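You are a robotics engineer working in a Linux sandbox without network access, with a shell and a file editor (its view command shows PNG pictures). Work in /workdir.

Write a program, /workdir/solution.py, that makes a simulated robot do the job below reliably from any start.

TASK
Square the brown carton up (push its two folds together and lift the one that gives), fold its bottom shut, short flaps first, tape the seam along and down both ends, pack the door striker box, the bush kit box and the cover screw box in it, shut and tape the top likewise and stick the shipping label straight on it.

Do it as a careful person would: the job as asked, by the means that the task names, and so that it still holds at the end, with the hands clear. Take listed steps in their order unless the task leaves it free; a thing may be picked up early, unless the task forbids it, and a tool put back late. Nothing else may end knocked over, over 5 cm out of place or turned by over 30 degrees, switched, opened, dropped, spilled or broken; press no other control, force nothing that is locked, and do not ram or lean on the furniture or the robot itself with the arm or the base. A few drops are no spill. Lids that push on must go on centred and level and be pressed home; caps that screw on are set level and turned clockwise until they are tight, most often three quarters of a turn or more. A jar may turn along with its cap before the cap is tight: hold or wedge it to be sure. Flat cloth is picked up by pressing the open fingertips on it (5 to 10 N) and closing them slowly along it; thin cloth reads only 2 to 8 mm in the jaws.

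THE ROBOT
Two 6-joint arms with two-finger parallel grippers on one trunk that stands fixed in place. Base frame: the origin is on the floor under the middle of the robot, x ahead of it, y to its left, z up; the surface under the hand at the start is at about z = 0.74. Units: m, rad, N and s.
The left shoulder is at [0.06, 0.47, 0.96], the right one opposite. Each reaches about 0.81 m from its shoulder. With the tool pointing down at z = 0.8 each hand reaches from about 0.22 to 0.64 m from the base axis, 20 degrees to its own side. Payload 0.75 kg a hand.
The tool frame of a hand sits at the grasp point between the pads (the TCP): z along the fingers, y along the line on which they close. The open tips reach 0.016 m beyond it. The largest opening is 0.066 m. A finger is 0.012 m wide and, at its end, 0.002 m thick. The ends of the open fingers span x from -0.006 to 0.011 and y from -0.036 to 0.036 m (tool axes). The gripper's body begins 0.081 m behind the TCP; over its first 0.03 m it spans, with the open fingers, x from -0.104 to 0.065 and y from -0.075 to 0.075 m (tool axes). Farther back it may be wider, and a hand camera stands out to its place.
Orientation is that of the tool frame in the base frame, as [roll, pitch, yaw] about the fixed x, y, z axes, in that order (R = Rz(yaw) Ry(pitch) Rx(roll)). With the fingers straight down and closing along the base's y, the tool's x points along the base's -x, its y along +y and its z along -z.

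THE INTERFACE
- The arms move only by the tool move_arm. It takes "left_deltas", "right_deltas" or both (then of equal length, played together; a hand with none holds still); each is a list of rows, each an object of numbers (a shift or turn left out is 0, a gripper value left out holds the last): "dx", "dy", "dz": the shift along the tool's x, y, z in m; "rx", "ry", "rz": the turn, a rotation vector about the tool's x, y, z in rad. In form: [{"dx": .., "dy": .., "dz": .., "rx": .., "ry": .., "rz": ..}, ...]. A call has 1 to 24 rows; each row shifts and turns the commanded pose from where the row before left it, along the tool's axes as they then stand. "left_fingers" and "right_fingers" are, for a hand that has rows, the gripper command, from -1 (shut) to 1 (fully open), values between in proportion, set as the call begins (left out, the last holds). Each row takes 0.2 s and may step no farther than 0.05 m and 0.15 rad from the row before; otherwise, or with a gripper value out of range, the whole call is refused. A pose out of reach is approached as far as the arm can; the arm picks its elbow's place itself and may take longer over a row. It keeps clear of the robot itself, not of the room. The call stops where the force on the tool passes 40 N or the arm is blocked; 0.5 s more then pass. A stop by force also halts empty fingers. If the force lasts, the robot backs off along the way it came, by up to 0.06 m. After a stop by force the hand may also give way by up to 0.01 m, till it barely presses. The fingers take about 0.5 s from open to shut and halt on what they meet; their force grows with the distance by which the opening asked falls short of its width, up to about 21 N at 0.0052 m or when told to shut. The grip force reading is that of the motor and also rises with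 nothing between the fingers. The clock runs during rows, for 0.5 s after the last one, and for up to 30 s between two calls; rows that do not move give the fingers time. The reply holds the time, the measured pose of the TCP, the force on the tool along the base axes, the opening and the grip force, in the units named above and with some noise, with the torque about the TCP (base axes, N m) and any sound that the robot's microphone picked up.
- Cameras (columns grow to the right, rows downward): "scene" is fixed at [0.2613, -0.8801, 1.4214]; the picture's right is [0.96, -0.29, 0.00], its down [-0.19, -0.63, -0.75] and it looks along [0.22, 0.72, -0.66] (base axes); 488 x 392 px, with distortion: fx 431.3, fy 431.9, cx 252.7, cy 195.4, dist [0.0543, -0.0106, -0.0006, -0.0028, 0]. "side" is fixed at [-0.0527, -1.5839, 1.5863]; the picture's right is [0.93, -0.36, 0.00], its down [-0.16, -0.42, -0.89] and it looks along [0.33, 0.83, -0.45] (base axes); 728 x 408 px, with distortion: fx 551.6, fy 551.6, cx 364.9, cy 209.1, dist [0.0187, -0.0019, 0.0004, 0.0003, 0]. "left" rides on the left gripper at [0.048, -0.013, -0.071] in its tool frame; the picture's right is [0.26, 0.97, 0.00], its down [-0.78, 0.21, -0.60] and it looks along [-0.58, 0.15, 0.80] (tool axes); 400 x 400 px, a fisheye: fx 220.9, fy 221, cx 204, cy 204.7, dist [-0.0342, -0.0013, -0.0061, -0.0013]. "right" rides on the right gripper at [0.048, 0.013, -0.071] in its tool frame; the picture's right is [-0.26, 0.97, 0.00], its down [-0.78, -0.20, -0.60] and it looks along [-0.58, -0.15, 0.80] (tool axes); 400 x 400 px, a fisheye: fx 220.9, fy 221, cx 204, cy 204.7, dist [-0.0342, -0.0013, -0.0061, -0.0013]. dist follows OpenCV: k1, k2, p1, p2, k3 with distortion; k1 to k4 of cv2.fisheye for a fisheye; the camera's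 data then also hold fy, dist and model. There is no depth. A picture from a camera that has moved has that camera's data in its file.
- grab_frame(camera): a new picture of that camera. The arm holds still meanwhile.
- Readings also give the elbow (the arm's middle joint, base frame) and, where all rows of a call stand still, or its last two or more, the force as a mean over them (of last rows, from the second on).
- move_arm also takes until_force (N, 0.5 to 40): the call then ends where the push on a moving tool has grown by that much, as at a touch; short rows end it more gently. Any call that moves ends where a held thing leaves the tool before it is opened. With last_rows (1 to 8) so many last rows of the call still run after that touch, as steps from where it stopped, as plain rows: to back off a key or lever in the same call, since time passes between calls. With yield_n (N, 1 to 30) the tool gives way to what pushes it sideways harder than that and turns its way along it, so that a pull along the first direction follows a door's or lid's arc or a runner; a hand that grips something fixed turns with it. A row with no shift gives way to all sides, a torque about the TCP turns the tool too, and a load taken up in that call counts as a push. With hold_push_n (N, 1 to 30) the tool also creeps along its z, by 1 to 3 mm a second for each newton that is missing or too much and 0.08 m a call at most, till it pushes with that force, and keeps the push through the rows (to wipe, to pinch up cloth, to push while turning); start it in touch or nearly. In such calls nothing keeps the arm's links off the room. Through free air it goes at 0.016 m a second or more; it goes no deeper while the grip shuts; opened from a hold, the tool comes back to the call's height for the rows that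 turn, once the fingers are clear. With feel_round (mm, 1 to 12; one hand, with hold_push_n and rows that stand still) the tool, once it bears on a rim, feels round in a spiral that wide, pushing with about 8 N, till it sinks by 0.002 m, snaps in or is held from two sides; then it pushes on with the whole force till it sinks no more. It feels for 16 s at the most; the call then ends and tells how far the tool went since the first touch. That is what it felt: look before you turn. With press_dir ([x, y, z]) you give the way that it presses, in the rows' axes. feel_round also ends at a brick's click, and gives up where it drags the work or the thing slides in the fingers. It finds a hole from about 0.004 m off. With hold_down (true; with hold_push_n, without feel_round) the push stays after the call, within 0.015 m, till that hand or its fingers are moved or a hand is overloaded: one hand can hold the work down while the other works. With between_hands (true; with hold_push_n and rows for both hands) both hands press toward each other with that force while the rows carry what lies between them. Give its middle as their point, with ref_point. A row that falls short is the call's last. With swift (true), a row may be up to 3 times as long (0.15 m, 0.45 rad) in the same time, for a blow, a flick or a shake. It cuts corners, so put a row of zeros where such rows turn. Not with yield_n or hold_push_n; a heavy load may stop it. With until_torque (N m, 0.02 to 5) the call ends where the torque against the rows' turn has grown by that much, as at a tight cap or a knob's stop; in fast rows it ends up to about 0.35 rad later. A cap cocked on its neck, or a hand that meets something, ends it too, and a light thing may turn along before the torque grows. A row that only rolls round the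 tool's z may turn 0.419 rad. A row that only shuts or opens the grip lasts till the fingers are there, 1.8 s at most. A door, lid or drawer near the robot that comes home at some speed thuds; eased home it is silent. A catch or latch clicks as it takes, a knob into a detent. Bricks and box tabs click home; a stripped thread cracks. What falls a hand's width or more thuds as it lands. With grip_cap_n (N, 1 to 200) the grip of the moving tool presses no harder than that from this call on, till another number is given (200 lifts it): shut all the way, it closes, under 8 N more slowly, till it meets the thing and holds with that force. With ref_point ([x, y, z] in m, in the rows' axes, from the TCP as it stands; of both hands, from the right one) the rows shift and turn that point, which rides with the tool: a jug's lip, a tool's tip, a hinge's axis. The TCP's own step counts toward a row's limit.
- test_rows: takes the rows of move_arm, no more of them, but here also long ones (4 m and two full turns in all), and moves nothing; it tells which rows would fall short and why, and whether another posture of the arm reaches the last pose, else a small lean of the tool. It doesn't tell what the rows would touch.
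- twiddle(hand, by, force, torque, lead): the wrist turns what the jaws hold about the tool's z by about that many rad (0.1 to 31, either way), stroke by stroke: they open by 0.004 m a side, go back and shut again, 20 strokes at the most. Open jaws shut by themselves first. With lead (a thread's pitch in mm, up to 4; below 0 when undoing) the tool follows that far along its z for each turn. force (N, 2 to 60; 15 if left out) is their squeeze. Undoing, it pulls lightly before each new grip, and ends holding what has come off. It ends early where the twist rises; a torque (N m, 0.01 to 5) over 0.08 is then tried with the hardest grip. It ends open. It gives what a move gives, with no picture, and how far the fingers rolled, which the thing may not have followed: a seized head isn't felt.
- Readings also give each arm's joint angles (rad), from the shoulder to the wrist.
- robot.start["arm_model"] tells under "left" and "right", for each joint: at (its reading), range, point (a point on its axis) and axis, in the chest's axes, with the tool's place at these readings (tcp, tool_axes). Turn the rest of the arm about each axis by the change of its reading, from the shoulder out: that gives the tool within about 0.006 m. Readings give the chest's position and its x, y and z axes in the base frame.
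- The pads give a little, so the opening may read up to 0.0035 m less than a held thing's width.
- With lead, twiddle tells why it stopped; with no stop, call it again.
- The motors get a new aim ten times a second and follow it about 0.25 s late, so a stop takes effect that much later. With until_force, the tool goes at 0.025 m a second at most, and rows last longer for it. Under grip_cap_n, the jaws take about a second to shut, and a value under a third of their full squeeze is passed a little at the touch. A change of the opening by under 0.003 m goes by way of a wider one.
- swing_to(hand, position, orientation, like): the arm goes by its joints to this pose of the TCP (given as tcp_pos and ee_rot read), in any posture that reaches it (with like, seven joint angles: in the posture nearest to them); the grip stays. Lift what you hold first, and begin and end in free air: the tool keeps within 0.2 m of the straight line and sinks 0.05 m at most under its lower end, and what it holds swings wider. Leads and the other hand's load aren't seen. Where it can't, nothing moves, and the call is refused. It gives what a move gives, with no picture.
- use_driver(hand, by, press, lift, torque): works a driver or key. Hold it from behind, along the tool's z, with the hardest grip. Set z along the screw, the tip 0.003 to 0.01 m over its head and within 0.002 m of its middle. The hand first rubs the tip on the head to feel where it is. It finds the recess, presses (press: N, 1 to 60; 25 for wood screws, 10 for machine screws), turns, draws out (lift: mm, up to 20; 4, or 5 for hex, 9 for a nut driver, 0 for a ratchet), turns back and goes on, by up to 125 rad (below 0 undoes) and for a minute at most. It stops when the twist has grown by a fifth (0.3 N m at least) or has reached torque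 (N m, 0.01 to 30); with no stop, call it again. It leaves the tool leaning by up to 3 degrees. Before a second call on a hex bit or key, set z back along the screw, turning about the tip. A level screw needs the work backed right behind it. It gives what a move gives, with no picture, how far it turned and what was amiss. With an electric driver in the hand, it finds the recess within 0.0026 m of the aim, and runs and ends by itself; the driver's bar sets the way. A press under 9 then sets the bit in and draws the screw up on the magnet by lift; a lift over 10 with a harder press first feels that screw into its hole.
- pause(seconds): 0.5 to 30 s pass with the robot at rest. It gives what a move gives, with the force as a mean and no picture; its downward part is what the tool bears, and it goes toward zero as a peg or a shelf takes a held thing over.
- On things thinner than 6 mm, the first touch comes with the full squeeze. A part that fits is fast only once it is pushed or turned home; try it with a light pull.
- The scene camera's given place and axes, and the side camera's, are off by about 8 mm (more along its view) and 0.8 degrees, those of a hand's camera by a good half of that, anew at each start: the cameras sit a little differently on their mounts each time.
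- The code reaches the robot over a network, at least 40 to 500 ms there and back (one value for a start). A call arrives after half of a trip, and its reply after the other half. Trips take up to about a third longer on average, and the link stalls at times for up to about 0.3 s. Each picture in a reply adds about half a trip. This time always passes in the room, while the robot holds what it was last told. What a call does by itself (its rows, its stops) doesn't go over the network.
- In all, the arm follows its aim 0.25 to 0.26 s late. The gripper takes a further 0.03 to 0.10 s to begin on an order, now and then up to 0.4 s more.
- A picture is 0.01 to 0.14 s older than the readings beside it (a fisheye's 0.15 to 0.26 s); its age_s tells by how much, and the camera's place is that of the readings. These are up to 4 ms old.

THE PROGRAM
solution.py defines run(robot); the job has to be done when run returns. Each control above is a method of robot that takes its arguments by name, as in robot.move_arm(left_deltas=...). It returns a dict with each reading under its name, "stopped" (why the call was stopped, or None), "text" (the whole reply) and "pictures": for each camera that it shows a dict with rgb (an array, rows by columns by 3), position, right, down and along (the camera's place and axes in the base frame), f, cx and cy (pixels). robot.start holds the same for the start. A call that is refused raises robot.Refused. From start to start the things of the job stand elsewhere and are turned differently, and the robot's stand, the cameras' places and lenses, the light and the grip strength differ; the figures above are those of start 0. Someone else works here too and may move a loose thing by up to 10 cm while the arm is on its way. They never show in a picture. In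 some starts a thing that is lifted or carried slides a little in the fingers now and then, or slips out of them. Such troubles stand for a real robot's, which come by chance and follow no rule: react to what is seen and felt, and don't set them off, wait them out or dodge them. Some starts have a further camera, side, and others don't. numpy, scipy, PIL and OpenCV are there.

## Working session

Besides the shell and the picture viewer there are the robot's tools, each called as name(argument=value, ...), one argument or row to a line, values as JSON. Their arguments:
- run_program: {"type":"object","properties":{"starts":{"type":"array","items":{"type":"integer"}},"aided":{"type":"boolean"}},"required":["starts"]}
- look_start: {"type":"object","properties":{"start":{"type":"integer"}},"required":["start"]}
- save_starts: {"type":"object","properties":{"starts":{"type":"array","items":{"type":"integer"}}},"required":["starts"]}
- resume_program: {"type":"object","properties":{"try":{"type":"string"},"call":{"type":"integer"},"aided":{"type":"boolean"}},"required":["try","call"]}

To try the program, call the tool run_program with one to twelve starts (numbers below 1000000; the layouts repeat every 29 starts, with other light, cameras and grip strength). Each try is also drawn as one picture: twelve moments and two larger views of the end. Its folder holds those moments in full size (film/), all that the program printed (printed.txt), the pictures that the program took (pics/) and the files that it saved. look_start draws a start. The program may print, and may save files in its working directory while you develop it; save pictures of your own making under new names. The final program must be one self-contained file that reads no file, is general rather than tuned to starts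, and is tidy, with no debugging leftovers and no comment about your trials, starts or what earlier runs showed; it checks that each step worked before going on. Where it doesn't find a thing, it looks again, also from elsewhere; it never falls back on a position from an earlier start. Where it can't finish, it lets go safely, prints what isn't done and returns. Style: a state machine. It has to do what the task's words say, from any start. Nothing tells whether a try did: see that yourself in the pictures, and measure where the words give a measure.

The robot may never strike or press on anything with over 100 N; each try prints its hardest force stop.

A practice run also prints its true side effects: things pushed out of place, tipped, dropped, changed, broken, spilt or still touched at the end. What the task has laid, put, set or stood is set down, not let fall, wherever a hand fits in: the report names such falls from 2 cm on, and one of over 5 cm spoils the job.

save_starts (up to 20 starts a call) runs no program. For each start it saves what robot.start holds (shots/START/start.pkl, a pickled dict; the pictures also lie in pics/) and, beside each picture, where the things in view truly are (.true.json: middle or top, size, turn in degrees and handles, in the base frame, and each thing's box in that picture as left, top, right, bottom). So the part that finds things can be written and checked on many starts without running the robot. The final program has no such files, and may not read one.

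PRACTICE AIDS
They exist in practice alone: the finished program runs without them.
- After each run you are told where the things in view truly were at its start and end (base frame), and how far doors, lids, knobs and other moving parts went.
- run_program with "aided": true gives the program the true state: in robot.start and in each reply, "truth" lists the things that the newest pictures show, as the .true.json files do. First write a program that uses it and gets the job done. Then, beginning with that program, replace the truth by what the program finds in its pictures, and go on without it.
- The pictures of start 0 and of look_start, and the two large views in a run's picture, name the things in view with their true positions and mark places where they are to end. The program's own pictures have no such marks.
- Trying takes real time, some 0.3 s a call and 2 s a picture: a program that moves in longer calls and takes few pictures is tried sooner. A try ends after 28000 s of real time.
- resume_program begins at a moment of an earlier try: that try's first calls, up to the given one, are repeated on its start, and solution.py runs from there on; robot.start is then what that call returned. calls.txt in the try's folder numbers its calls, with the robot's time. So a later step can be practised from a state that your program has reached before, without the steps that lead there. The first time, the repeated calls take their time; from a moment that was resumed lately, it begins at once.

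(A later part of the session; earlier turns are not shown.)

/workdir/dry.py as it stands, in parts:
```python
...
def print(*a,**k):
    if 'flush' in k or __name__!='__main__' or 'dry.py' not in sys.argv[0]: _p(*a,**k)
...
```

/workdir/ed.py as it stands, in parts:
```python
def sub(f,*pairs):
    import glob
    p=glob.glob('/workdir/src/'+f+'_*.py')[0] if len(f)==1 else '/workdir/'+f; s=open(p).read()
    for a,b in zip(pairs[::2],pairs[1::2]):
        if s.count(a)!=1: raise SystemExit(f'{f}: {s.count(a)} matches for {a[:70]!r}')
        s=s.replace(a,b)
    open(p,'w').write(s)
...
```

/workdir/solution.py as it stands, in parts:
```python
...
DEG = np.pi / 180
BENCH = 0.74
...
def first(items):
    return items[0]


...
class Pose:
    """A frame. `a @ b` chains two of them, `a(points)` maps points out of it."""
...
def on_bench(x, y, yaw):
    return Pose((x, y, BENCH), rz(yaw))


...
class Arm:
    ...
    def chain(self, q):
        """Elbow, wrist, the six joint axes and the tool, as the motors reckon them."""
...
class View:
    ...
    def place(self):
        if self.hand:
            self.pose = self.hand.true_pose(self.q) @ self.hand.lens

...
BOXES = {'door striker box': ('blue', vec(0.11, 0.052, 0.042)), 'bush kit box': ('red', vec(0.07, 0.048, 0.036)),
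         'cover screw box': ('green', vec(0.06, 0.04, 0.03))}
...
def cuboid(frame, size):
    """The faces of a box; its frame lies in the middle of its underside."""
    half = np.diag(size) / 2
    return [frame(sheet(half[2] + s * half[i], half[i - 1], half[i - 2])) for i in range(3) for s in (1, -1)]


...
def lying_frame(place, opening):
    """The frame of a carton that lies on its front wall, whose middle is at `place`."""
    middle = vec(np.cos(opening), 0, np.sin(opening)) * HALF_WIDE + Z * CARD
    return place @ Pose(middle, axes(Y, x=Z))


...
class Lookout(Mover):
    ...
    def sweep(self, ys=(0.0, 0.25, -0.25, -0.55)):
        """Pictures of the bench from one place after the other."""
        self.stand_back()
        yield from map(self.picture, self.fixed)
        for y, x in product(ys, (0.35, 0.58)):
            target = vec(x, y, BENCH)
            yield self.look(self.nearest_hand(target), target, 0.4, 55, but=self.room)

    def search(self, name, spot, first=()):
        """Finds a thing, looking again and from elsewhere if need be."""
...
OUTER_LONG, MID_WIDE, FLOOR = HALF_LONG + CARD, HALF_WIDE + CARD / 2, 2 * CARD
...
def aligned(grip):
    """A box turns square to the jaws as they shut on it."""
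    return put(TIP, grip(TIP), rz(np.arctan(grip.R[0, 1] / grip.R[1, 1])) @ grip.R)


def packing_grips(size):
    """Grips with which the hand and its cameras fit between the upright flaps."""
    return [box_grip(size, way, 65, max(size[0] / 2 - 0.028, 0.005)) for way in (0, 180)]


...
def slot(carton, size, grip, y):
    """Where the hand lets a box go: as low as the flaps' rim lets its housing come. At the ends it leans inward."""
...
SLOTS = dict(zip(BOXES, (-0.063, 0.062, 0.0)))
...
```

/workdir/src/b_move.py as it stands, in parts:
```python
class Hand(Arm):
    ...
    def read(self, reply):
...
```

```bash
cd /workdir && export OMP_NUM_THREADS=1 OPENBLAS_NUM_THREADS=1 && cat ed.py; cat mk.py; grep -n "first" src/[a-i]_*.py | grep -v "key=first\|\"\"\"" ; tail -5 src/b_move.py | cat -A | cut -c1-60; head -4 src/c_*.py | cat -A | cut -c1-60; python3 - <<'E'
from solution import *
for n,y in SLOTS.items():
    s=BOXES[n][1]; g=aligned(packing_grips(s)[0]); d=slot(on_bench(.34,0,0),s,g,y)
    b=d@g.inv; c=np.vstack(cuboid(b,s))
    print(n,'lowest corner above floor',round(c[:,2].min()-BENCH-FLOOR,4),'centre fall',round(b(0,0,s[2]/2)[2]-BENCH-FLOOR-s[2]/2,4))
E
```

```text
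def sub(f,*pairs):
    import glob
    p=glob.glob('/workdir/src/'+f+'_*.py')[0] if len(f)==1 else '/workdir/'+f; s=open(p).read()
    for a,b in zip(pairs[::2],pairs[1::2]):
        if s.count(a)!=1: raise SystemExit(f'{f}: {s.count(a)} matches for {a[:70]!r}')
        s=s.replace(a,b)
    open(p,'w').write(s)
def fn(f,name,text):
    """replace a function/method by name"""
    import glob,re
    p=glob.glob('/workdir/src/'+f+'_*.py')[0]; L=open(p).read().split('\n')
    idx=[i for i,l in enumerate(L) if re.match(r'(    )?def '+name+r'\(',l)]
    if len(idx)!=1: raise SystemExit(f'{name}: {len(idx)} defs')
    i=idx[0]; ind=len(L[i])-len(L[i].lstrip()); k=i+1
    while k<len(L) and (not L[k].strip() or len(L[k])-len(L[k].lstrip())>ind): k+=1
    while not L[k-1].strip(): k-=1
    new=text.strip('\n').split('\n') if text.strip() else []
    if not new: k+=1 if ind else 2
    open(p,'w').write('\n'.join(L[:i]+new+L[k:]))
#!/usr/bin/env python3
# mk.py [from=RUN:K] [stop=state,..] [v=state,..] [at=state] [fails=N] [hook=file] | final
import sys,glob,shutil,re
cfg=dict(a.split('=') for a in sys.argv[1:] if '=' in a)
F=sorted(glob.glob('/workdir/src/[a-z]_*.py')); S=[open(f).read() for f in F]; src=''.join(S)
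if 'final' not in sys.argv:
    l0=''.join(S[:-1]).count('\n')
    src+=f'\nCFG={cfg!r}; LINE0={l0}; LINE1={src.count(chr(10))}'+open('/workdir/src/wrap.py').read().replace('HOOK',open('/workdir/'+cfg['hook']).read() if 'hook' in cfg else '')
else: src=re.sub(r'.*# DEV\n','',src)
compile(src,'solution.py','exec'); open('/workdir/solution.py','w').write(src)
if 'from' in cfg:
    r,k=cfg['from'].split(':'); d,=glob.glob(f'/workdir/runs/{r.replace("_","_start")}'+('' if '_' in r else '_*'))
    shutil.copy(f'{d}/ck{int(k):02d}.pkl','/workdir/resume.pkl'); print(d.split('/')[-1],[l for l in open(d+'/out.txt') if l.startswith(f'[{k}]')])
print('built',src.count('\n'),'lines')
src/a_kin.py:28:def first(items):
src/f_see.py:74:    spacing, pick, first = norm(np.ptp(corners, axis=0)) / 45, np.eye(len(corners)), 0
src/f_see.py:78:            a, b = first + k, first + (k + 1) % len(face)
src/f_see.py:84:        first += len(face)
src/f_see.py:154:def turns(first, last, step):
src/f_see.py:155:    return np.arange(first, last, step) * DEG
src/g_look.py:71:    def search(self, name, spot, first=()):
src/g_look.py:73:        for view in chain(first, self.sweep()):
src/h_poses.py:86:    first = lying_frame(flat, opening * DEG)
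src/h_poses.py:87:    over, last = Pose(place(0, 0, 0.22), first.R), place @ Pose(Z * 0.2, rx(np.pi))
src/i_job.py:623:        coarse = [right.goal, *map(first, track)]
                break$
            for hand in off:$
                hand.trim += np.clip(hand.goal - hand.q, -0.
            self.play({hand: [(hand.goal, hand.push)] for ha
$
$
$
# ----------------------------------------------------------
$
door striker box lowest corner above floor 0.003 centre fall 0.0104
bush kit box lowest corner above floor 0.0094 centre fall 0.0162
cover screw box lowest corner above floor 0.0072 centre fall 0.0072
```

```bash
cd /workdir && export OMP_NUM_THREADS=1 OPENBLAS_NUM_THREADS=1 && python3 - <<'E'
from ed import *
sub('f',"spacing, pick, first = norm","spacing, pick, before = norm",
 "a, b = first + k, first + (k + 1) % len(face)","a, b = before + k, before + (k + 1) % len(face)",
 "        first += len(face)","        before += len(face)",
 "def turns(first, last, step):\n    return np.arange(first, last, step) * DEG","def turns(start, stop, step):\n    return np.arange(start, stop, step) * DEG")
sub('g',"def search(self, name, spot, first=()):","def search(self, name, spot, views=()):","chain(first, self.sweep())","chain(views, self.sweep())")
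sub('h',"    first = lying_frame(flat, opening * DEG)\n    over, last = Pose(place(0, 0, 0.22), first.R)","    over, last = Pose(place(0, 0, 0.22), lying_frame(flat, opening * DEG).R)")
p='src/b_move.py'; s=open(p).read().rstrip('\n')+'\n'; open(p,'w').write(s)
E
./lint.py; ./mk.py final; diff solution.py old/final_116.py; grep -n -B1 -A1 -Pzo '\n\n\n\n' solution.py | head -3; cp solution.py old/final_117.py
```

```text
undefined set()
unused {'_', '__sub__', '__matmul__', '__add__', '__call__'}
unread attrs set()
unknown self attrs {'items'}
unused local passing_places {'_zone'}
long [] trailing []
built 2512 lines
384a385
> 
816c817
<     spacing, pick, before = norm(np.ptp(corners, axis=0)) / 45, np.eye(len(corners)), 0
---
>     spacing, pick, first = norm(np.ptp(corners, axis=0)) / 45, np.eye(len(corners)), 0
820c821
<             a, b = before + k, before + (k + 1) % len(face)
---
>             a, b = first + k, first + (k + 1) % len(face)
826c827
<         before += len(face)
---
>         first += len(face)
896,897c897,898
< def turns(start, stop, step):
<     return np.arange(start, stop, step) * DEG
---
> def turns(first, last, step):
>     return np.arange(first, last, step) * DEG
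1147c1148
<     def search(self, name, spot, views=()):
---
>     def search(self, name, spot, first=()):
1149c1150
<         for view in chain(views, self.sweep()):
---
>         for view in chain(first, self.sweep()):
1363c1364,1365
<     over, last = Pose(place(0, 0, 0.22), lying_frame(flat, opening * DEG).R), place @ Pose(Z * 0.2, rx(np.pi))
---
>     first = lying_frame(flat, opening * DEG)
>     over, last = Pose(place(0, 0, 0.22), first.R), place @ Pose(Z * 0.2, rx(np.pi))
```

run_program(
  starts=[219,220,221,222,223,224,225,226,227,228,229,230],
)

```text
start 219: the program ran to its end; ended at 1199 s after 698 calls; force stops 0; side effects: none; picture: runs/117_start219/film.png
truly, at the start (base frame, m): brown carton middle [0.47, -0.289, 0.742], turned 11.0 degrees; door striker box middle [0.398, 0.023, 0.761], turned -18.0 degrees; brown carton inside top [0.479, -0.332, 0.818], turned 11.0 degrees; bush kit box middle [0.578, -0.025, 0.758], turned 17.0 degrees; cover screw box middle [0.394, 0.195, 0.755], turned -86.0 degrees; shipping label middle [0.614, 0.156, 0.815], turned -62.0 degrees; brown carton left bottom flap middle [0.452, -0.379, 0.748], turned to 0.0 degrees (shut 90.0, open 0.0); brown carton left wall middle [0.436, -0.295, 0.748], turned to 2.0 degrees (shut 90.0, open 0.0); brown carton front bottom flap middle [0.487, -0.376, 0.742], turned to 0.0 degrees (shut 90.0, open 0.0); brown carton left top flap middle [0.42, -0.212, 0.748], turned to 0.0 degrees (shut 90.0, open 0.0); brown carton front top flap middle [0.454, -0.201, 0.742], turned to 0.0 degrees (shut 90.0, open 0.0); red tape gun middle [0.534, -0.566, 0.769], turned 10.0 degrees; brown carton back bottom flap middle [0.634, -0.348, 0.751], turned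 to 0.0 degrees (shut 90.0, open 0.0); brown carton back wall middle [0.618, -0.261, 0.751], turned to 178.0 degrees (shut 90.0, open 0.0); brown carton back top flap middle [0.601, -0.174, 0.751], turned to 0.0 degrees (shut 90.0, open 0.0); brown carton right bottom flap middle [0.668, -0.338, 0.744], turned to -0.0 degrees (shut 90.0, open 0.0)
truly, at the end (base frame, m): brown carton middle [0.442, -0.045, 0.792], turned -63.0 degrees; door striker box middle [0.413, -0.136, 0.768], turned -157.0 degrees; brown carton inside top [0.374, -0.079, 0.748], turned -63.0 degrees; bush kit box middle [0.376, -0.016, 0.765], turned -151.0 degrees; cover screw box middle [0.405, -0.069, 0.758], turned -152.0 degrees; shipping label middle [0.408, -0.063, 0.845], turned -154.0 degrees
truly, parts that move: brown carton left bottom flap turns from 90 (shut) to 0 (open) degrees: 0 at the start, 0 to 126.9 on the way, 89.7 at the end; brown carton left wall turns from 90 (shut) to 0 (open) degrees: 2 at the start, 2 to 129.4 on the way, 87.4 at the end; brown carton front bottom flap turns from 90 (shut) to 0 (open) degrees: 0 at the start, -0.5 to 90.3 on the way, 90 at the end; brown carton left top flap turns from 90 (shut) to 0 (open) degrees: 0 at the start, -1.2 to 125.1 on the way, 90 at the end; brown carton front top flap turns from 90 (shut) to 0 (open) degrees: 0 at the start, -0.9 to 90.3 on the way, 90.3 at the end; brown carton back bottom flap turns from 90 (shut) to 0 (open) degrees: 0 at the start, -0.4 to 90.3 on the way, 90 at the end; brown carton back wall turns from 90 (shut) to 0 (open) degrees: 178 at the start, 50.6 to 178 on the way, 92.6 at the end; brown carton back top flap turns from 90 (shut) to 0 (open) degrees: 0 at the start, -1.3 to 90.3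 on the way, 89.8 at the end
tape_near_end: the tape does not take on the carton
The job is done.

start 220: the program ran to its end; ended at 1331 s after 673 calls; force stops 0; side effects: none; picture: runs/117_start220/film.png
truly, at the start (base frame, m): brown carton middle [0.358, -0.099, 0.742], turned 23.0 degrees; door striker box middle [0.497, 0.349, 0.761], turned 6.0 degrees; brown carton inside top [0.375, -0.14, 0.818], turned 23.0 degrees; bush kit box middle [0.331, 0.19, 0.758], turned 4.0 degrees; cover screw box middle [0.43, 0.155, 0.755], turned 12.0 degrees; shipping label middle [0.613, 0.189, 0.815], turned -67.0 degrees; brown carton left wall middle [0.326, -0.113, 0.748], turned to 2.0 degrees (shut 90.0, open 0.0); brown carton left bottom flap middle [0.358, -0.191, 0.748], turned to 0.0 degrees (shut 90.0, open 0.0); brown carton front bottom flap middle [0.392, -0.181, 0.742], turned to 0.0 degrees (shut 90.0, open 0.0); brown carton left top flap middle [0.293, -0.034, 0.748], turned to 0.0 degrees (shut 90.0, open 0.0); brown carton front top flap middle [0.324, -0.017, 0.742], turned to 0.0 degrees (shut 90.0, open 0.0); brown carton back wall middle [0.496, -0.042, 0.751], turned to 178.0 degrees (shut 90.0, open 0.0); brown carton back top flap middle [0.462, 0.04, 0.751], turned to 0.0 degrees (shut 90.0, open 0.0); brown carton back bottom flap middle [0.531, -0.124, 0.751], turned to 0.0 degrees (shut 90.0, open 0.0); brown carton right bottom flap middle [0.562, -0.106, 0.745], turned to 0.4 degrees (shut 90.0, open 0.0); label feeder middle [0.644, 0.202, 0.777], turned -67.0 degrees
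truly, at the end (base frame, m): brown carton middle [0.43, -0.049, 0.792], turned -59.0 degrees; door striker box middle [0.405, -0.14, 0.768], turned -152.0 degrees; brown carton inside top [0.365, -0.089, 0.748], turned -59.0 degrees; bush kit box middle [0.351, -0.028, 0.765], turned 31.0 degrees; cover screw box middle [0.391, -0.075, 0.758], turned -149.0 degrees; shipping label middle [0.398, -0.067, 0.845], turned -150.0 degrees
truly, parts that move: brown carton left wall turns from 90 (shut) to 0 (open) degrees: 2 at the start, 2 to 128.7 on the way, 88 at the end; brown carton left bottom flap turns from 90 (shut) to 0 (open) degrees: 0 at the start, 0 to 126.3 on the way, 89.7 at the end; brown carton front bottom flap turns from 90 (shut) to 0 (open) degrees: 0 at the start, -1.5 to 90.3 on the way, 90 at the end; brown carton left top flap turns from 90 (shut) to 0 (open) degrees: 0 at the start, 0 to 125.4 on the way, 90 at the end; brown carton front top flap turns from 90 (shut) to 0 (open) degrees: 0 at the start, -0.5 to 90.3 on the way, 90.3 at the end; brown carton back wall turns from 90 (shut) to 0 (open) degrees: 178 at the start, 51.3 to 178 on the way, 92 at the end; brown carton back top flap turns from 90 (shut) to 0 (open) degrees: 0 at the start, -0.9 to 90.2 on the way, 89.7 at the end; brown carton back bottom flap turns from 90 (shut) to 0 (open) degrees: 0 at the start, -1.5 to 90.3 on the way, 90 at the end
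make_room: a move was stopped: stopped in row 4 (left hand): the held thing left the tool; the commanded pose is now the measured one
The job is done.

start 221: the program ran to its end; ended at 1004 s after 616 calls; force stops 0; side effects: none; picture: runs/117_start221/film.png
truly, at the start (base frame, m): brown carton middle [0.393, -0.068, 0.742], turned -86.0 degrees; door striker box middle [0.352, 0.178, 0.761], turned -72.0 degrees; brown carton inside top [0.348, -0.072, 0.818], turned -86.0 degrees; bush kit box middle [0.536, 0.183, 0.758], turned 117.0 degrees; cover screw box middle [0.32, 0.33, 0.755], turned -131.0 degrees; shipping label middle [0.656, 0.194, 0.815], turned -73.0 degrees; brown carton left bottom flap middle [0.305, -0.04, 0.748], turned to 0.0 degrees (shut 90.0, open 0.0); brown carton left wall middle [0.39, -0.033, 0.748], turned to 2.0 degrees (shut 90.0, open 0.0); brown carton front bottom flap middle [0.304, -0.075, 0.742], turned to 0.0 degrees (shut 90.0, open 0.0); brown carton left top flap middle [0.475, -0.027, 0.748], turned to 0.0 degrees (shut 90.0, open 0.0); brown carton back bottom flap middle [0.315, -0.224, 0.751], turned to 0.0 degrees (shut 90.0, open 0.0); brown carton back wall middle [0.404, -0.218, 0.751], turned to 178.0 degrees (shut 90.0, open 0.0); brown carton front top flap middle [0.481, -0.062, 0.742], turned to 0.0 degrees (shut 90.0, open 0.0); brown carton right bottom flap middle [0.322, -0.259, 0.744], turned to -0.0 degrees (shut 90.0, open 0.0); brown carton right wall middle [0.406, -0.253, 0.744], turned to 2.0 degrees (shut 90.0, open 0.0); brown carton back top flap middle [0.492, -0.211, 0.751], turned to 0.0 degrees (shut 90.0, open 0.0)
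truly, at the end (base frame, m): brown carton middle [0.437, -0.05, 0.792], turned -57.0 degrees; door striker box middle [0.415, -0.143, 0.768], turned -148.0 degrees; brown carton inside top [0.372, -0.092, 0.748], turned -57.0 degrees; bush kit box middle [0.372, -0.022, 0.765], turned -145.0 degrees; cover screw box middle [0.397, -0.075, 0.758], turned -146.0 degrees; shipping label middle [0.405, -0.069, 0.845], turned -150.0 degrees
truly, parts that move: brown carton left bottom flap turns from 90 (shut) to 0 (open) degrees: 0 at the start, 0 to 126.8 on the way, 89.7 at the end; brown carton left wall turns from 90 (shut) to 0 (open) degrees: 2 at the start, 2 to 130.7 on the way, 88.3 at the end; brown carton front bottom flap turns from 90 (shut) to 0 (open) degrees: 0 at the start, 0 to 90.3 on the way, 90 at the end; brown carton left top flap turns from 90 (shut) to 0 (open) degrees: 0 at the start, 0 to 125 on the way, 89.7 at the end; brown carton back bottom flap turns from 90 (shut) to 0 (open) degrees: 0 at the start, 0 to 90.3 on the way, 90 at the end; brown carton back wall turns from 90 (shut) to 0 (open) degrees: 178 at the start, 49.3 to 178 on the way, 91.7 at the end; brown carton front top flap turns from 90 (shut) to 0 (open) degrees: 0 at the start, 0 to 89.4 on the way, 89.4 at the end; brown carton right bottom flap turns from 90 (shut) to 0 (open) degrees: -0 at the start, -0 to 126.6 on the way, 89.7 at the end
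The job is done.

start 222: the program ran to its end; ended at 1118 s after 649 calls; force stops 0; side effects: none; picture: runs/117_start222/film.png
truly, at the start (base frame, m): brown carton middle [0.429, -0.117, 0.742], turned -88.0 degrees; door striker box middle [0.332, 0.176, 0.761], turned 156.0 degrees; brown carton inside top [0.385, -0.119, 0.818], turned -88.0 degrees; bush kit box middle [0.423, 0.07, 0.758], turned -123.0 degrees; cover screw box middle [0.444, 0.168, 0.755], turned -129.0 degrees; shipping label middle [0.575, 0.259, 0.815], turned -96.0 degrees; brown carton left bottom flap middle [0.343, -0.085, 0.748], turned to 0.0 degrees (shut 90.0, open 0.0); brown carton front bottom flap middle [0.34, -0.121, 0.742], turned to 0.0 degrees (shut 90.0, open 0.0); brown carton left wall middle [0.428, -0.082, 0.748], turned to 2.0 degrees (shut 90.0, open 0.0); brown carton back bottom flap middle [0.346, -0.27, 0.751], turned to 0.0 degrees (shut 90.0, open 0.0); brown carton back wall middle [0.435, -0.267, 0.751], turned to 178.0 degrees (shut 90.0, open 0.0); brown carton right bottom flap middle [0.351, -0.305, 0.744], turned to -0.0 degrees (shut 90.0, open 0.0); brown carton left top flap middle [0.513, -0.079, 0.748], turned to 0.0 degrees (shut 90.0, open 0.0); brown carton front top flap middle [0.518, -0.114, 0.742], turned to 0.0 degrees (shut 90.0, open 0.0); brown carton back top flap middle [0.523, -0.264, 0.751], turned to 0.0 degrees (shut 90.0, open 0.0); label feeder middle [0.608, 0.256, 0.777], turned -96.0 degrees
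truly, at the end (base frame, m): brown carton middle [0.448, -0.038, 0.792], turned -59.0 degrees; door striker box middle [0.425, -0.128, 0.768], turned 30.0 degrees; brown carton inside top [0.382, -0.078, 0.748], turned -59.0 degrees; bush kit box middle [0.378, -0.011, 0.765], turned 31.0 degrees; cover screw box middle [0.411, -0.063, 0.758], turned -149.0 degrees; shipping label middle [0.416, -0.057, 0.845], turned -152.0 degrees; brown carton right top flap middle [0.42, -0.141, 0.839], turned to 90.0 degrees (shut 90.0, open 0.0); brown carton back top flap middle [0.349, -0.098, 0.843], turned to 89.8 degrees (shut 90.0, open 0.0); brown carton back wall middle [0.317, -0.118, 0.792], turned to 90.3 degrees (shut 90.0, open 0.0); brown carton right wall middle [0.44, -0.174, 0.792], turned to 89.7 degrees (shut 90.0, open 0.0); red tape gun middle [0.488, -0.465, 0.769], turned 10.0 degrees
truly, parts that move: brown carton left bottom flap turns from 90 (shut) to 0 (open) degrees: 0 at the start, 0 to 127.4 on the way, 89.7 at the end; brown carton front bottom flap turns from 90 (shut) to 0 (open) degrees: 0 at the start, -0.2 to 90.3 on the way, 90 at the end; brown carton left wall turns from 90 (shut) to 0 (open) degrees: 2 at the start, 2 to 130.1 on the way, 89.7 at the end; brown carton back bottom flap turns from 90 (shut) to 0 (open) degrees: 0 at the start, 0 to 90.3 on the way, 90 at the end; brown carton back wall turns from 90 (shut) to 0 (open) degrees: 178 at the start, 49.9 to 178 on the way, 90.3 at the end; brown carton right bottom flap turns from 90 (shut) to 0 (open) degrees: -0 at the start, -0 to 127.1 on the way, 89.7 at the end; brown carton left top flap turns from 90 (shut) to 0 (open) degrees: 0 at the start, 0 to 124.7 on the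 way, 90 at the end; brown carton front top flap turns from 90 (shut) to 0 (open) degrees: 0 at the start, -0.8 to 90.3 on the way, 90.3 at the end
The job is done.

start 223: the program ran to its end; ended at 1318 s after 638 calls; force stops 0; side effects: none; picture: runs/117_start223/film.png
truly, at the start (base frame, m): brown carton middle [0.51, -0.093, 0.742], turned -132.0 degrees; door striker box middle [0.347, 0.185, 0.761], turned 32.0 degrees; brown carton inside top [0.477, -0.063, 0.818], turned -132.0 degrees; bush kit box middle [0.476, 0.166, 0.758], turned -9.0 degrees; cover screw box middle [0.484, 0.304, 0.755], turned 127.0 degrees; shipping label middle [0.587, 0.221, 0.815], turned -112.0 degrees; brown carton back bottom flap middle [0.344, -0.144, 0.751], turned to 0.0 degrees (shut 90.0, open 0.0); brown carton right bottom flap middle [0.323, -0.173, 0.744], turned to -0.0 degrees (shut 90.0, open 0.0); brown carton back wall middle [0.409, -0.204, 0.751], turned to 178.0 degrees (shut 90.0, open 0.0); brown carton front bottom flap middle [0.444, -0.033, 0.742], turned to 0.0 degrees (shut 90.0, open 0.0); brown carton right wall middle [0.386, -0.23, 0.744], turned to 2.0 degrees (shut 90.0, open 0.0); brown carton left bottom flap middle [0.471, -0.009, 0.748], turned to 0.0 degrees (shut 90.0, open 0.0); brown carton left wall middle [0.534, -0.067, 0.748], turned to 2.0 degrees (shut 90.0, open 0.0); brown carton back top flap middle [0.475, -0.263, 0.751], turned to 0.0 degrees (shut 90.0, open 0.0); brown carton right top flap middle [0.449, -0.287, 0.744], turned to -0.0 degrees (shut 90.0, open 0.0); label feeder middle [0.618, 0.209, 0.777], turned -112.0 degrees
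truly, at the end (base frame, m): brown carton middle [0.424, -0.049, 0.792], turned -57.0 degrees; door striker box middle [0.405, -0.145, 0.768], turned 33.0 degrees; brown carton inside top [0.36, -0.091, 0.748], turned -57.0 degrees; bush kit box middle [0.357, -0.029, 0.765], turned 35.0 degrees; cover screw box middle [0.394, -0.076, 0.758], turned -147.0 degrees; shipping label middle [0.392, -0.071, 0.845], turned -149.0 degrees
truly, parts that move: brown carton back bottom flap turns from 90 (shut) to 0 (open) degrees: 0 at the start, 0 to 90.3 on the way, 90 at the end; brown carton right bottom flap turns from 90 (shut) to 0 (open) degrees: -0 at the start, -0 to 126.8 on the way, 89.7 at the end; brown carton back wall turns from 90 (shut) to 0 (open) degrees: 178 at the start, 50.3 to 178 on the way, 91.4 at the end; brown carton front bottom flap turns from 90 (shut) to 0 (open) degrees: 0 at the start, 0 to 90.3 on the way, 90 at the end; brown carton right wall turns from 90 (shut) to 0 (open) degrees: 2 at the start, 2 to 129.7 on the way, 88.6 at the end; brown carton left bottom flap turns from 90 (shut) to 0 (open) degrees: 0 at the start, 0 to 127 on the way, 89.7 at the end; brown carton left wall turns from 90 (shut) to 0 (open) degrees: 2 at the start, 2 to 129.7 on the way, 88.6 at the end; brown carton back top flap turns from 90 (shut) to 0 (open) degrees: 0 at the start, -0.7 to 90.3 on the way, 89.7 at the end
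make_room: the left arm was stopped on its way
The job is done.

start 224: the program ran to its end; ended at 1293 s after 768 calls; force stops 0; side effects: none; picture: runs/117_start224/film.png
truly, at the start (base frame, m): door striker box middle [0.399, 0.237, 0.761], turned -180.0 degrees; brown carton inside top [0.5, -0.124, 0.818], turned 162.0 degrees; bush kit box middle [0.317, 0.129, 0.758], turned -53.0 degrees; cover screw box middle [0.415, 0.065, 0.755], turned 98.0 degrees; shipping label middle [0.615, 0.149, 0.815], turned -118.0 degrees; brown carton back wall middle [0.344, -0.12, 0.751], turned to 178.0 degrees (shut 90.0, open 0.0); brown carton right wall middle [0.31, -0.109, 0.744], turned to 2.0 degrees (shut 90.0, open 0.0); brown carton back top flap middle [0.316, -0.204, 0.751], turned to 0.0 degrees (shut 90.0, open 0.0); brown carton back bottom flap middle [0.371, -0.035, 0.751], turned to 0.0 degrees (shut 90.0, open 0.0); brown carton right top flap middle [0.284, -0.19, 0.744], turned to -0.0 degrees (shut 90.0, open 0.0); brown carton right bottom flap middle [0.337, -0.028, 0.744], turned to -0.0 degrees (shut 90.0, open 0.0); brown carton front top flap middle [0.459, -0.251, 0.742], turned to 0.0 degrees (shut 90.0, open 0.0); brown carton front bottom flap middle [0.514, -0.082, 0.742], turned to 0.0 degrees (shut 90.0, open 0.0); brown carton left wall middle [0.52, -0.177, 0.748], turned to 2.0 degrees (shut 90.0, open 0.0); brown carton left top flap middle [0.493, -0.258, 0.748], turned to 0.0 degrees (shut 90.0, open 0.0); brown carton left bottom flap middle [0.546, -0.096, 0.748], turned to 0.0 degrees (shut 90.0, open 0.0)
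truly, at the end (base frame, m): brown carton middle [0.307, -0.129, 0.792], turned 120.0 degrees; door striker box middle [0.334, -0.039, 0.768], turned -151.0 degrees; brown carton inside top [0.373, -0.09, 0.748], turned 120.0 degrees; bush kit box middle [0.379, -0.156, 0.765], turned -150.0 degrees; cover screw box middle [0.347, -0.106, 0.758], turned -150.0 degrees; shipping label middle [0.405, -0.067, 0.845], turned -151.0 degrees
truly, parts that move: brown carton back wall turns from 90 (shut) to 0 (open) degrees: 178 at the start, 51.2 to 178 on the way, 91.5 at the end; brown carton right wall turns from 90 (shut) to 0 (open) degrees: 2 at the start, 2 to 128.8 on the way, 88.5 at the end; brown carton back top flap turns from 90 (shut) to 0 (open) degrees: 0 at the start, -0.7 to 90.3 on the way, 90.1 at the end; brown carton back bottom flap turns from 90 (shut) to 0 (open) degrees: 0 at the start, 0 to 90.3 on the way, 90 at the end; brown carton right top flap turns from 90 (shut) to 0 (open) degrees: -0 at the start, -0.1 to 127.9 on the way, 89.8 at the end; brown carton right bottom flap turns from 90 (shut) to 0 (open) degrees: -0 at the start, -0 to 127 on the way, 89.7 at the end; brown carton front top flap turns from 90 (shut) to 0 (open) degrees: 0 at the start, -0.1 to 90.3 on the way, 89.8 at the end; brown carton front bottom flap turns from 90 (shut) to 0 (open) degrees: 0 at the start, 0 to 90.3 on the way, 90 at the end
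check_tape: the tape has a gap
The job is done.

start 225: the program ran to its end; ended at 1439 s after 792 calls; force stops 0; side effects: none; picture: runs/117_start225/film.png
truly, at the start (base frame, m): brown carton middle [0.401, -0.192, 0.742], turned -104.0 degrees; door striker box middle [0.293, 0.035, 0.761], turned 87.0 degrees; brown carton inside top [0.357, -0.182, 0.818], turned -104.0 degrees; bush kit box middle [0.474, 0.089, 0.758], turned -78.0 degrees; cover screw box middle [0.378, 0.067, 0.755], turned -62.0 degrees; shipping label middle [0.552, 0.124, 0.815], turned -97.0 degrees; brown carton left wall middle [0.409, -0.158, 0.748], turned to 2.0 degrees (shut 90.0, open 0.0); brown carton front bottom flap middle [0.314, -0.171, 0.742], turned to 0.0 degrees (shut 90.0, open 0.0); brown carton left bottom flap middle [0.327, -0.138, 0.748], turned to 0.0 degrees (shut 90.0, open 0.0); brown carton back wall middle [0.365, -0.338, 0.751], turned to 178.0 degrees (shut 90.0, open 0.0); brown carton back bottom flap middle [0.279, -0.317, 0.751], turned to 0.0 degrees (shut 90.0, open 0.0); brown carton left top flap middle [0.492, -0.178, 0.748], turned to 0.0 degrees (shut 90.0, open 0.0); brown carton front top flap middle [0.487, -0.213, 0.742], turned to 0.0 degrees (shut 90.0, open 0.0); brown carton right wall middle [0.357, -0.372, 0.744], turned to 2.0 degrees (shut 90.0, open 0.0); brown carton right bottom flap middle [0.275, -0.352, 0.744], turned to -0.0 degrees (shut 90.0, open 0.0); brown carton back top flap middle [0.452, -0.359, 0.751], turned to 0.0 degrees (shut 90.0, open 0.0)
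truly, at the end (base frame, m): brown carton middle [0.303, -0.138, 0.792], turned 119.0 degrees; door striker box middle [0.335, -0.042, 0.768], turned 28.0 degrees; brown carton inside top [0.37, -0.101, 0.748], turned 119.0 degrees; bush kit box middle [0.373, -0.167, 0.765], turned 30.0 degrees; cover screw box middle [0.34, -0.112, 0.758], turned 28.0 degrees; shipping label middle [0.401, -0.075, 0.845], turned -153.0 degrees; brown carton left top flap middle [0.403, -0.164, 0.839], turned to 89.8 degrees (shut 90.0, open 0.0); brown carton front top flap middle [0.336, -0.12, 0.843], turned to 89.8 degrees (shut 90.0, open 0.0); brown carton left wall middle [0.423, -0.196, 0.792], turned to 87.5 degrees (shut 90.0, open 0.0); brown carton back top flap middle [0.4, -0.077, 0.843], turned to 90.1 degrees (shut 90.0, open 0.0); red tape gun middle [0.434, -0.568, 0.769], turned 10.0 degrees; brown carton right top flap middle [0.334, -0.033, 0.839], turned to 89.8 degrees (shut 90.0, open 0.0)
truly, parts that move: brown carton left wall turns from 90 (shut) to 0 (open) degrees: 2 at the start, 2 to 129.4 on the way, 87.5 at the end; brown carton front bottom flap turns from 90 (shut) to 0 (open) degrees: 0 at the start, 0 to 90.3 on the way, 90 at the end; brown carton left bottom flap turns from 90 (shut) to 0 (open) degrees: 0 at the start, 0 to 126.2 on the way, 89.7 at the end; brown carton back wall turns from 90 (shut) to 0 (open) degrees: 178 at the start, 50.6 to 178 on the way, 92.5 at the end; brown carton back bottom flap turns from 90 (shut) to 0 (open) degrees: 0 at the start, 0 to 90.3 on the way, 90 at the end; brown carton left top flap turns from 90 (shut) to 0 (open) degrees: 0 at the start, 0 to 124.5 on the way, 89.8 at the end; brown carton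 front top flap turns from 90 (shut) to 0 (open) degrees: 0 at the start, -0.1 to 90.3 on the way, 89.8 at the end; brown carton right wall turns from 90 (shut) to 0 (open) degrees: 2 at the start, 2 to 129.4 on the way, 87.5 at the end
check_tape: the tape has a gap
The job is done.

start 226: the program ran to its end; ended at 1112 s after 637 calls; force stops 0; side effects: none; picture: runs/117_start226/film.png
truly, at the start (base frame, m): door striker box middle [0.303, 0.235, 0.761], turned 82.0 degrees; brown carton inside top [0.488, -0.071, 0.818], turned 179.0 degrees; bush kit box middle [0.441, 0.064, 0.758], turned -81.0 degrees; cover screw box middle [0.456, 0.191, 0.755], turned -172.0 degrees; shipping label middle [0.538, 0.13, 0.815], turned -90.0 degrees; brown carton back wall middle [0.337, -0.114, 0.751], turned to 178.0 degrees (shut 90.0, open 0.0); brown carton back top flap middle [0.336, -0.202, 0.751], turned to 0.0 degrees (shut 90.0, open 0.0); brown carton back bottom flap middle [0.339, -0.025, 0.751], turned to 0.0 degrees (shut 90.0, open 0.0); brown carton right bottom flap middle [0.304, -0.028, 0.744], turned to -0.0 degrees (shut 90.0, open 0.0); label feeder middle [0.571, 0.13, 0.777], turned -90.0 degrees; brown carton front top flap middle [0.486, -0.204, 0.742], turned to 0.0 degrees (shut 90.0, open 0.0); brown carton left wall middle [0.522, -0.116, 0.748], turned to 2.0 degrees (shut 90.0, open 0.0); brown carton front bottom flap middle [0.489, -0.027, 0.742], turned to 0.0 degrees (shut 90.0, open 0.0); brown carton left top flap middle [0.521, -0.201, 0.748], turned to 0.0 degrees (shut 90.0, open 0.0); brown carton left bottom flap middle [0.524, -0.031, 0.748], turned to 0.0 degrees (shut 90.0, open 0.0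)
truly, at the end (base frame, m): brown carton middle [0.423, -0.044, 0.792], turned -54.0 degrees; door striker box middle [0.412, -0.137, 0.768], turned -142.0 degrees; brown carton inside top [0.36, -0.088, 0.748], turned -54.0 degrees; bush kit box middle [0.349, -0.019, 0.765], turned -141.0 degrees; cover screw box middle [0.391, -0.072, 0.758], turned -143.0 degrees; shipping label middle [0.393, -0.064, 0.845], turned -146.0 degrees; red tape gun middle [0.44, -0.518, 0.769], turned 11.0 degrees
truly, parts that move: brown carton back wall turns from 90 (shut) to 0 (open) degrees: 178 at the start, 51.2 to 178 on the way, 91.5 at the end; brown carton back top flap turns from 90 (shut) to 0 (open) degrees: 0 at the start, -0.6 to 90.1 on the way, 89.7 at the end; brown carton back bottom flap turns from 90 (shut) to 0 (open) degrees: 0 at the start, -1.5 to 90.3 on the way, 90 at the end; brown carton right bottom flap turns from 90 (shut) to 0 (open) degrees: -0 at the start, -0.1 to 125.8 on the way, 89.7 at the end; brown carton front top flap turns from 90 (shut) to 0 (open) degrees: 0 at the start, -1.4 to 90.3 on the way, 90.3 at the end; brown carton left wall turns from 90 (shut) to 0 (open) degrees: 2 at the start, 2 to 128.8 on the way, 88.5 at the end; brown carton front bottom flap turns from 90 (shut) to 0 (open) degrees: 0 at the start, -1.5 to 90 on the way, 90 at the end; brown carton left top flap turns from 90 (shut) to 0 (open) degrees: 0 at the start, 0 to 123.7 on the way, 90 at the end
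The job is done.

start 227: the program ran to its end; ended at 1194 s after 662 calls; force stops 0; side effects: none; picture: runs/117_start227/film.png
truly, at the start (base frame, m): door striker box middle [0.355, 0.095, 0.761], turned 76.0 degrees; brown carton inside top [0.445, -0.175, 0.818], turned -90.0 degrees; bush kit box middle [0.458, 0.003, 0.758], turned -174.0 degrees; cover screw box middle [0.453, 0.1, 0.755], turned -3.0 degrees; shipping label middle [0.638, 0.08, 0.815], turned -90.0 degrees; brown carton back bottom flap middle [0.401, -0.325, 0.751], turned to 0.0 degrees (shut 90.0, open 0.0); brown carton front bottom flap middle [0.401, -0.175, 0.742], turned to 0.0 degrees (shut 90.0, open 0.0); brown carton left bottom flap middle [0.405, -0.14, 0.748], turned to 0.0 degrees (shut 90.0, open 0.0); brown carton back wall middle [0.49, -0.325, 0.751], turned to 178.0 degrees (shut 90.0, open 0.0); brown carton right bottom flap middle [0.405, -0.36, 0.744], turned to -0.0 degrees (shut 90.0, open 0.0); brown carton left wall middle [0.49, -0.14, 0.748], turned to 2.0 degrees (shut 90.0, open 0.0); brown carton right wall middle [0.49, -0.36, 0.744], turned to 2.0 degrees (shut 90.0, open 0.0); brown carton back top flap middle [0.579, -0.325, 0.751], turned to 0.0 degrees (shut 90.0, open 0.0); brown carton front top flap middle [0.579, -0.175, 0.742], turned to 0.0 degrees (shut 90.0, open 0.0); brown carton left top flap middle [0.575, -0.14, 0.748], turned to 0.0 degrees (shut 90.0, open 0.0); brown carton right top flap middle [0.575, -0.36, 0.744], turned to -0.0 degrees (shut 90.0, open 0.0)
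truly, at the end (base frame, m): brown carton middle [0.442, -0.035, 0.792], turned -59.0 degrees; door striker box middle [0.42, -0.13, 0.768], turned -150.0 degrees; brown carton inside top [0.376, -0.075, 0.748], turned -59.0 degrees; bush kit box middle [0.372, -0.008, 0.765], turned -148.0 degrees; cover screw box middle [0.405, -0.065, 0.758], turned -150.0 degrees; shipping label middle [0.408, -0.055, 0.845], turned -151.0 degrees
truly, parts that move: brown carton back bottom flap turns from 90 (shut) to 0 (open) degrees: 0 at the start, -0.5 to 90.3 on the way, 90 at the end; brown carton front bottom flap turns from 90 (shut) to 0 (open) degrees: 0 at the start, -0.7 to 90.3 on the way, 90 at the end; brown carton left bottom flap turns from 90 (shut) to 0 (open) degrees: 0 at the start, 0 to 127.2 on the way, 89.7 at the end; brown carton back wall turns from 90 (shut) to 0 (open) degrees: 178 at the start, 50.5 to 178 on the way, 92.6 at the end; brown carton right bottom flap turns from 90 (shut) to 0 (open) degrees: -0 at the start, -0 to 126.7 on the way, 89.7 at the end; brown carton left wall turns from 90 (shut) to 0 (open) degrees: 2 at the start, 2 to 129.5 on the way, 87.4 at the end; brown carton right wall turns from 90 (shut) to 0 (open) degrees: 2 at the start, 2 to 129.5 on the way, 87.4 at the end; brown carton back top flap turns from 90 (shut) to 0 (open) degrees: 0 at the start, -1.5 to 90.3 on the way, 89.8 at the end
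make_room: the left arm was stopped on its way
The job is done.

start 228: the program ran to its end; ended at 1105 s after 626 calls; force stops 0; side effects: none; picture: runs/117_start228/film.png
truly, at the start (base frame, m): brown carton middle [0.428, -0.164, 0.742], turned -103.0 degrees; door striker box middle [0.328, 0.068, 0.761], turned -147.0 degrees; brown carton inside top [0.385, -0.154, 0.818], turned -103.0 degrees; bush kit box middle [0.397, 0.194, 0.758], turned 42.0 degrees; cover screw box middle [0.505, 0.289, 0.755], turned 134.0 degrees; shipping label middle [0.505, 0.102, 0.815], turned -105.0 degrees; label feeder middle [0.536, 0.093, 0.777], turned -105.0 degrees; brown carton left bottom flap middle [0.353, -0.111, 0.748], turned to 0.0 degrees (shut 90.0, open 0.0); brown carton front bottom flap middle [0.342, -0.144, 0.742], turned to 0.0 degrees (shut 90.0, open 0.0); brown carton left wall middle [0.436, -0.13, 0.748], turned to 2.0 degrees (shut 90.0, open 0.0); brown carton back bottom flap middle [0.308, -0.29, 0.751], turned to 0.0 degrees (shut 90.0, open 0.0); brown carton left top flap middle [0.519, -0.149, 0.748], turned to 0.0 degrees (shut 90.0, open 0.0); brown carton back wall middle [0.395, -0.31, 0.751], turned to 178.0 degrees (shut 90.0, open 0.0); brown carton front top flap middle [0.515, -0.184, 0.742], turned to 0.0 degrees (shut 90.0, open 0.0); brown carton back top flap middle [0.481, -0.33, 0.751], turned to 0.0 degrees (shut 90.0, open 0.0)
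truly, at the end (base frame, m): brown carton middle [0.43, -0.047, 0.792], turned -57.0 degrees; door striker box middle [0.408, -0.142, 0.768], turned -147.0 degrees; brown carton inside top [0.365, -0.088, 0.748], turned -57.0 degrees; bush kit box middle [0.358, -0.025, 0.765], turned 33.0 degrees; cover screw box middle [0.392, -0.076, 0.758], turned 33.0 degrees; shipping label middle [0.398, -0.069, 0.845], turned -149.0 degrees; brown carton right top flap middle [0.405, -0.153, 0.839], turned to 90.0 degrees (shut 90.0, open 0.0); brown carton back top flap middle [0.335, -0.114, 0.843], turned to 89.9 degrees (shut 90.0, open 0.0); brown carton back wall middle [0.303, -0.134, 0.792], turned to 92.2 degrees (shut 90.0, open 0.0); brown carton right wall middle [0.427, -0.185, 0.792], turned to 87.8 degrees (shut 90.0, open 0.0); brown carton front top flap middle [0.398, -0.067, 0.843], turned to 90.3 degrees (shut 90.0, open 0.0); red tape gun middle [0.489, -0.518, 0.769], turned 10.0 degrees
truly, parts that move: brown carton left bottom flap turns from 90 (shut) to 0 (open) degrees: 0 at the start, 0 to 127 on the way, 89.7 at the end; brown carton front bottom flap turns from 90 (shut) to 0 (open) degrees: 0 at the start, -1.5 to 90.3 on the way, 90 at the end; brown carton left wall turns from 90 (shut) to 0 (open) degrees: 2 at the start, 2 to 128.6 on the way, 87.8 at the end; brown carton back bottom flap turns from 90 (shut) to 0 (open) degrees: 0 at the start, -1.5 to 90.3 on the way, 90 at the end; brown carton left top flap turns from 90 (shut) to 0 (open) degrees: 0 at the start, 0 to 123.1 on the way, 90 at the end; brown carton back wall turns from 90 (shut) to 0 (open) degrees: 178 at the start, 51.4 to 178 on the way, 92.2 at the end; brown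 carton front top flap turns from 90 (shut) to 0 (open) degrees: 0 at the start, -0.7 to 90.3 on the way, 90.3 at the end; brown carton back top flap turns from 90 (shut) to 0 (open) degrees: 0 at the start, -0.6 to 90.3 on the way, 89.9 at the end
The job is done.

start 229: the program ran to its end; ended at 1592 s after 806 calls; force stops 0; side effects: none; picture: runs/117_start229/film.png
truly, at the start (base frame, m): brown carton middle [0.438, -0.112, 0.742], turned -95.0 degrees; door striker box middle [0.311, 0.192, 0.761], turned -82.0 degrees; brown carton inside top [0.394, -0.108, 0.818], turned -95.0 degrees; bush kit box middle [0.511, 0.098, 0.758], turned -88.0 degrees; cover screw box middle [0.437, 0.116, 0.755], turned 19.0 degrees; shipping label middle [0.588, 0.13, 0.815], turned -90.0 degrees; brown carton left bottom flap middle [0.357, -0.069, 0.748], turned to 0.0 degrees (shut 90.0, open 0.0); brown carton front bottom flap middle [0.35, -0.104, 0.742], turned to 0.0 degrees (shut 90.0, open 0.0); brown carton left wall middle [0.441, -0.077, 0.748], turned to 2.0 degrees (shut 90.0, open 0.0); brown carton back bottom flap middle [0.337, -0.253, 0.751], turned to 0.0 degrees (shut 90.0, open 0.0); brown carton back wall middle [0.426, -0.261, 0.751], turned to 178.0 degrees (shut 90.0, open 0.0); brown carton right bottom flap middle [0.338, -0.289, 0.744], turned to -0.0 degrees (shut 90.0, open 0.0); brown carton left top flap middle [0.526, -0.084, 0.748], turned to 0.0 degrees (shut 90.0, open 0.0); brown carton front top flap middle [0.527, -0.119, 0.742], turned to 0.0 degrees (shut 90.0, open 0.0); brown carton right wall middle [0.422, -0.296, 0.744], turned to 2.0 degrees (shut 90.0, open 0.0); brown carton back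 top flap middle [0.514, -0.269, 0.751], turned to 0.0 degrees (shut 90.0, open 0.0)
truly, at the end (base frame, m): brown carton middle [0.303, -0.126, 0.792], turned 120.0 degrees; door striker box middle [0.327, -0.035, 0.768], turned 31.0 degrees; brown carton inside top [0.369, -0.088, 0.748], turned 120.0 degrees; bush kit box middle [0.372, -0.158, 0.765], turned -148.0 degrees; cover screw box middle [0.339, -0.104, 0.758], turned -149.0 degrees; shipping label middle [0.402, -0.067, 0.845], turned -152.0 degrees; brown carton left top flap middle [0.406, -0.152, 0.839], turned to 89.8 degrees (shut 90.0, open 0.0); brown carton front top flap middle [0.336, -0.107, 0.843], turned to 89.8 degrees (shut 90.0, open 0.0); brown carton left wall middle [0.425, -0.185, 0.792], turned to 89.7 degrees (shut 90.0, open 0.0); brown carton back top flap middle [0.403, -0.068, 0.843], turned to 90.1 degrees (shut 90.0, open 0.0); red tape gun middle [0.487, -0.518, 0.769], turned 10.0 degrees
truly, parts that move: brown carton left bottom flap turns from 90 (shut) to 0 (open) degrees: 0 at the start, 0 to 125 on the way, 89.7 at the end; brown carton front bottom flap turns from 90 (shut) to 0 (open) degrees: 0 at the start, 0 to 90.3 on the way, 90 at the end; brown carton left wall turns from 90 (shut) to 0 (open) degrees: 2 at the start, 2 to 129.3 on the way, 89.7 at the end; brown carton back bottom flap turns from 90 (shut) to 0 (open) degrees: 0 at the start, -0.1 to 90.3 on the way, 90 at the end; brown carton back wall turns from 90 (shut) to 0 (open) degrees: 178 at the start, 50.7 to 178 on the way, 90.3 at the end; brown carton right bottom flap turns from 90 (shut) to 0 (open) degrees: -0 at the start, -0 to 127.2 on the way, 89.7 at the end; brown carton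 left top flap turns from 90 (shut) to 0 (open) degrees: 0 at the start, 0 to 123.6 on the way, 89.8 at the end; brown carton front top flap turns from 90 (shut) to 0 (open) degrees: 0 at the start, -1.3 to 90.3 on the way, 89.8 at the end
make_room: the bush kit box cannot be gripped where it is
check_tape: the tape has a gap
The job is done.

start 230: the program ran to its end; ended at 1222 s after 657 calls; force stops 0; side effects: none; picture: runs/117_start230/film.png
truly, at the start (base frame, m): brown carton middle [0.449, -0.287, 0.742], turned -114.0 degrees; door striker box middle [0.333, -0.015, 0.761], turned -105.0 degrees; brown carton inside top [0.408, -0.269, 0.818], turned -114.0 degrees; bush kit box middle [0.61, -0.12, 0.758], turned 70.0 degrees; cover screw box middle [0.531, 0.181, 0.755], turned 19.0 degrees; shipping label middle [0.504, 0.021, 0.815], turned -73.0 degrees; brown carton back wall middle [0.387, -0.424, 0.751], turned to 178.0 degrees (shut 90.0, open 0.0); brown carton back top flap middle [0.468, -0.46, 0.751], turned to 0.0 degrees (shut 90.0, open 0.0); brown carton right wall middle [0.373, -0.456, 0.744], turned to 2.0 degrees (shut 90.0, open 0.0); brown carton back bottom flap middle [0.306, -0.388, 0.751], turned to 0.0 degrees (shut 90.0, open 0.0); brown carton right top flap middle [0.451, -0.491, 0.744], turned to -0.0 degrees (shut 90.0, open 0.0); brown carton right bottom flap middle [0.296, -0.421, 0.744], turned to -0.0 degrees (shut 90.0, open 0.0); brown carton left wall middle [0.463, -0.255, 0.748], turned to 2.0 degrees (shut 90.0, open 0.0); brown carton front top flap middle [0.53, -0.324, 0.742], turned to 0.0 degrees (shut 90.0, open 0.0); brown carton front bottom flap middle [0.368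, -0.251, 0.742], turned to 0.0 degrees (shut 90.0, open 0.0); brown carton left top flap middle [0.541, -0.29, 0.748], turned to 0.0 degrees (shut 90.0, open 0.0)
truly, at the end (base frame, m): brown carton middle [0.457, -0.118, 0.792], turned -55.0 degrees; door striker box middle [0.439, -0.212, 0.768], turned 35.0 degrees; brown carton inside top [0.394, -0.162, 0.748], turned -55.0 degrees; bush kit box middle [0.382, -0.096, 0.765], turned 33.0 degrees; cover screw box middle [0.423, -0.146, 0.758], turned 36.0 degrees; shipping label middle [0.429, -0.141, 0.845], turned -146.0 degrees; brown carton back top flap middle [0.365, -0.188, 0.843], turned to 89.8 degrees (shut 90.0, open 0.0); brown carton right top flap middle [0.437, -0.225, 0.839], turned to 90.0 degrees (shut 90.0, open 0.0); brown carton back wall middle [0.334, -0.21, 0.792], turned to 91.8 degrees (shut 90.0, open 0.0); brown carton right wall middle [0.46, -0.256, 0.792], turned to 88.2 degrees (shut 90.0, open 0.0); brown carton front top flap middle [0.426, -0.14, 0.843], turned to 90.3 degrees (shut 90.0, open 0.0); brown carton left top flap middle [0.354, -0.103, 0.839], turned to 90.0 degrees (shut 90.0, open 0.0); brown carton back bottom flap middle [0.365, -0.188, 0.742], turned to 90.0 degrees (shut 90.0, open 0.0); brown carton right bottom flap middle [0.437, -0.225, 0.745], turned to 89.7 degrees (shut 90.0, open 0.0)
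truly, parts that move: brown carton back wall turns from 90 (shut) to 0 (open) degrees: 178 at the start, 51 to 178 on the way, 91.8 at the end; brown carton back top flap turns from 90 (shut) to 0 (open) degrees: 0 at the start, -0.8 to 90.3 on the way, 89.8 at the end; brown carton right wall turns from 90 (shut) to 0 (open) degrees: 2 at the start, 2 to 129 on the way, 88.2 at the end; brown carton back bottom flap turns from 90 (shut) to 0 (open) degrees: 0 at the start, -1.5 to 90.3 on the way, 90 at the end; brown carton right top flap turns from 90 (shut) to 0 (open) degrees: -0 at the start, -0 to 127.7 on the way, 90 at the end; brown carton right bottom flap turns from 90 (shut) to 0 (open) degrees: -0 at the start, -0 to 127.3 on the way, 89.7 at the end; brown carton left wall turns from 90 (shut) to 0 (open) degrees: 2 at the start, 2 to 129 on the way, 88.2 at the end; brown carton front top flap turns from 90 (shut) to 0 (open) degrees: 0 at the start, -0.4 to 90.3 on the way, 90.3 at the end
The job is done.
```

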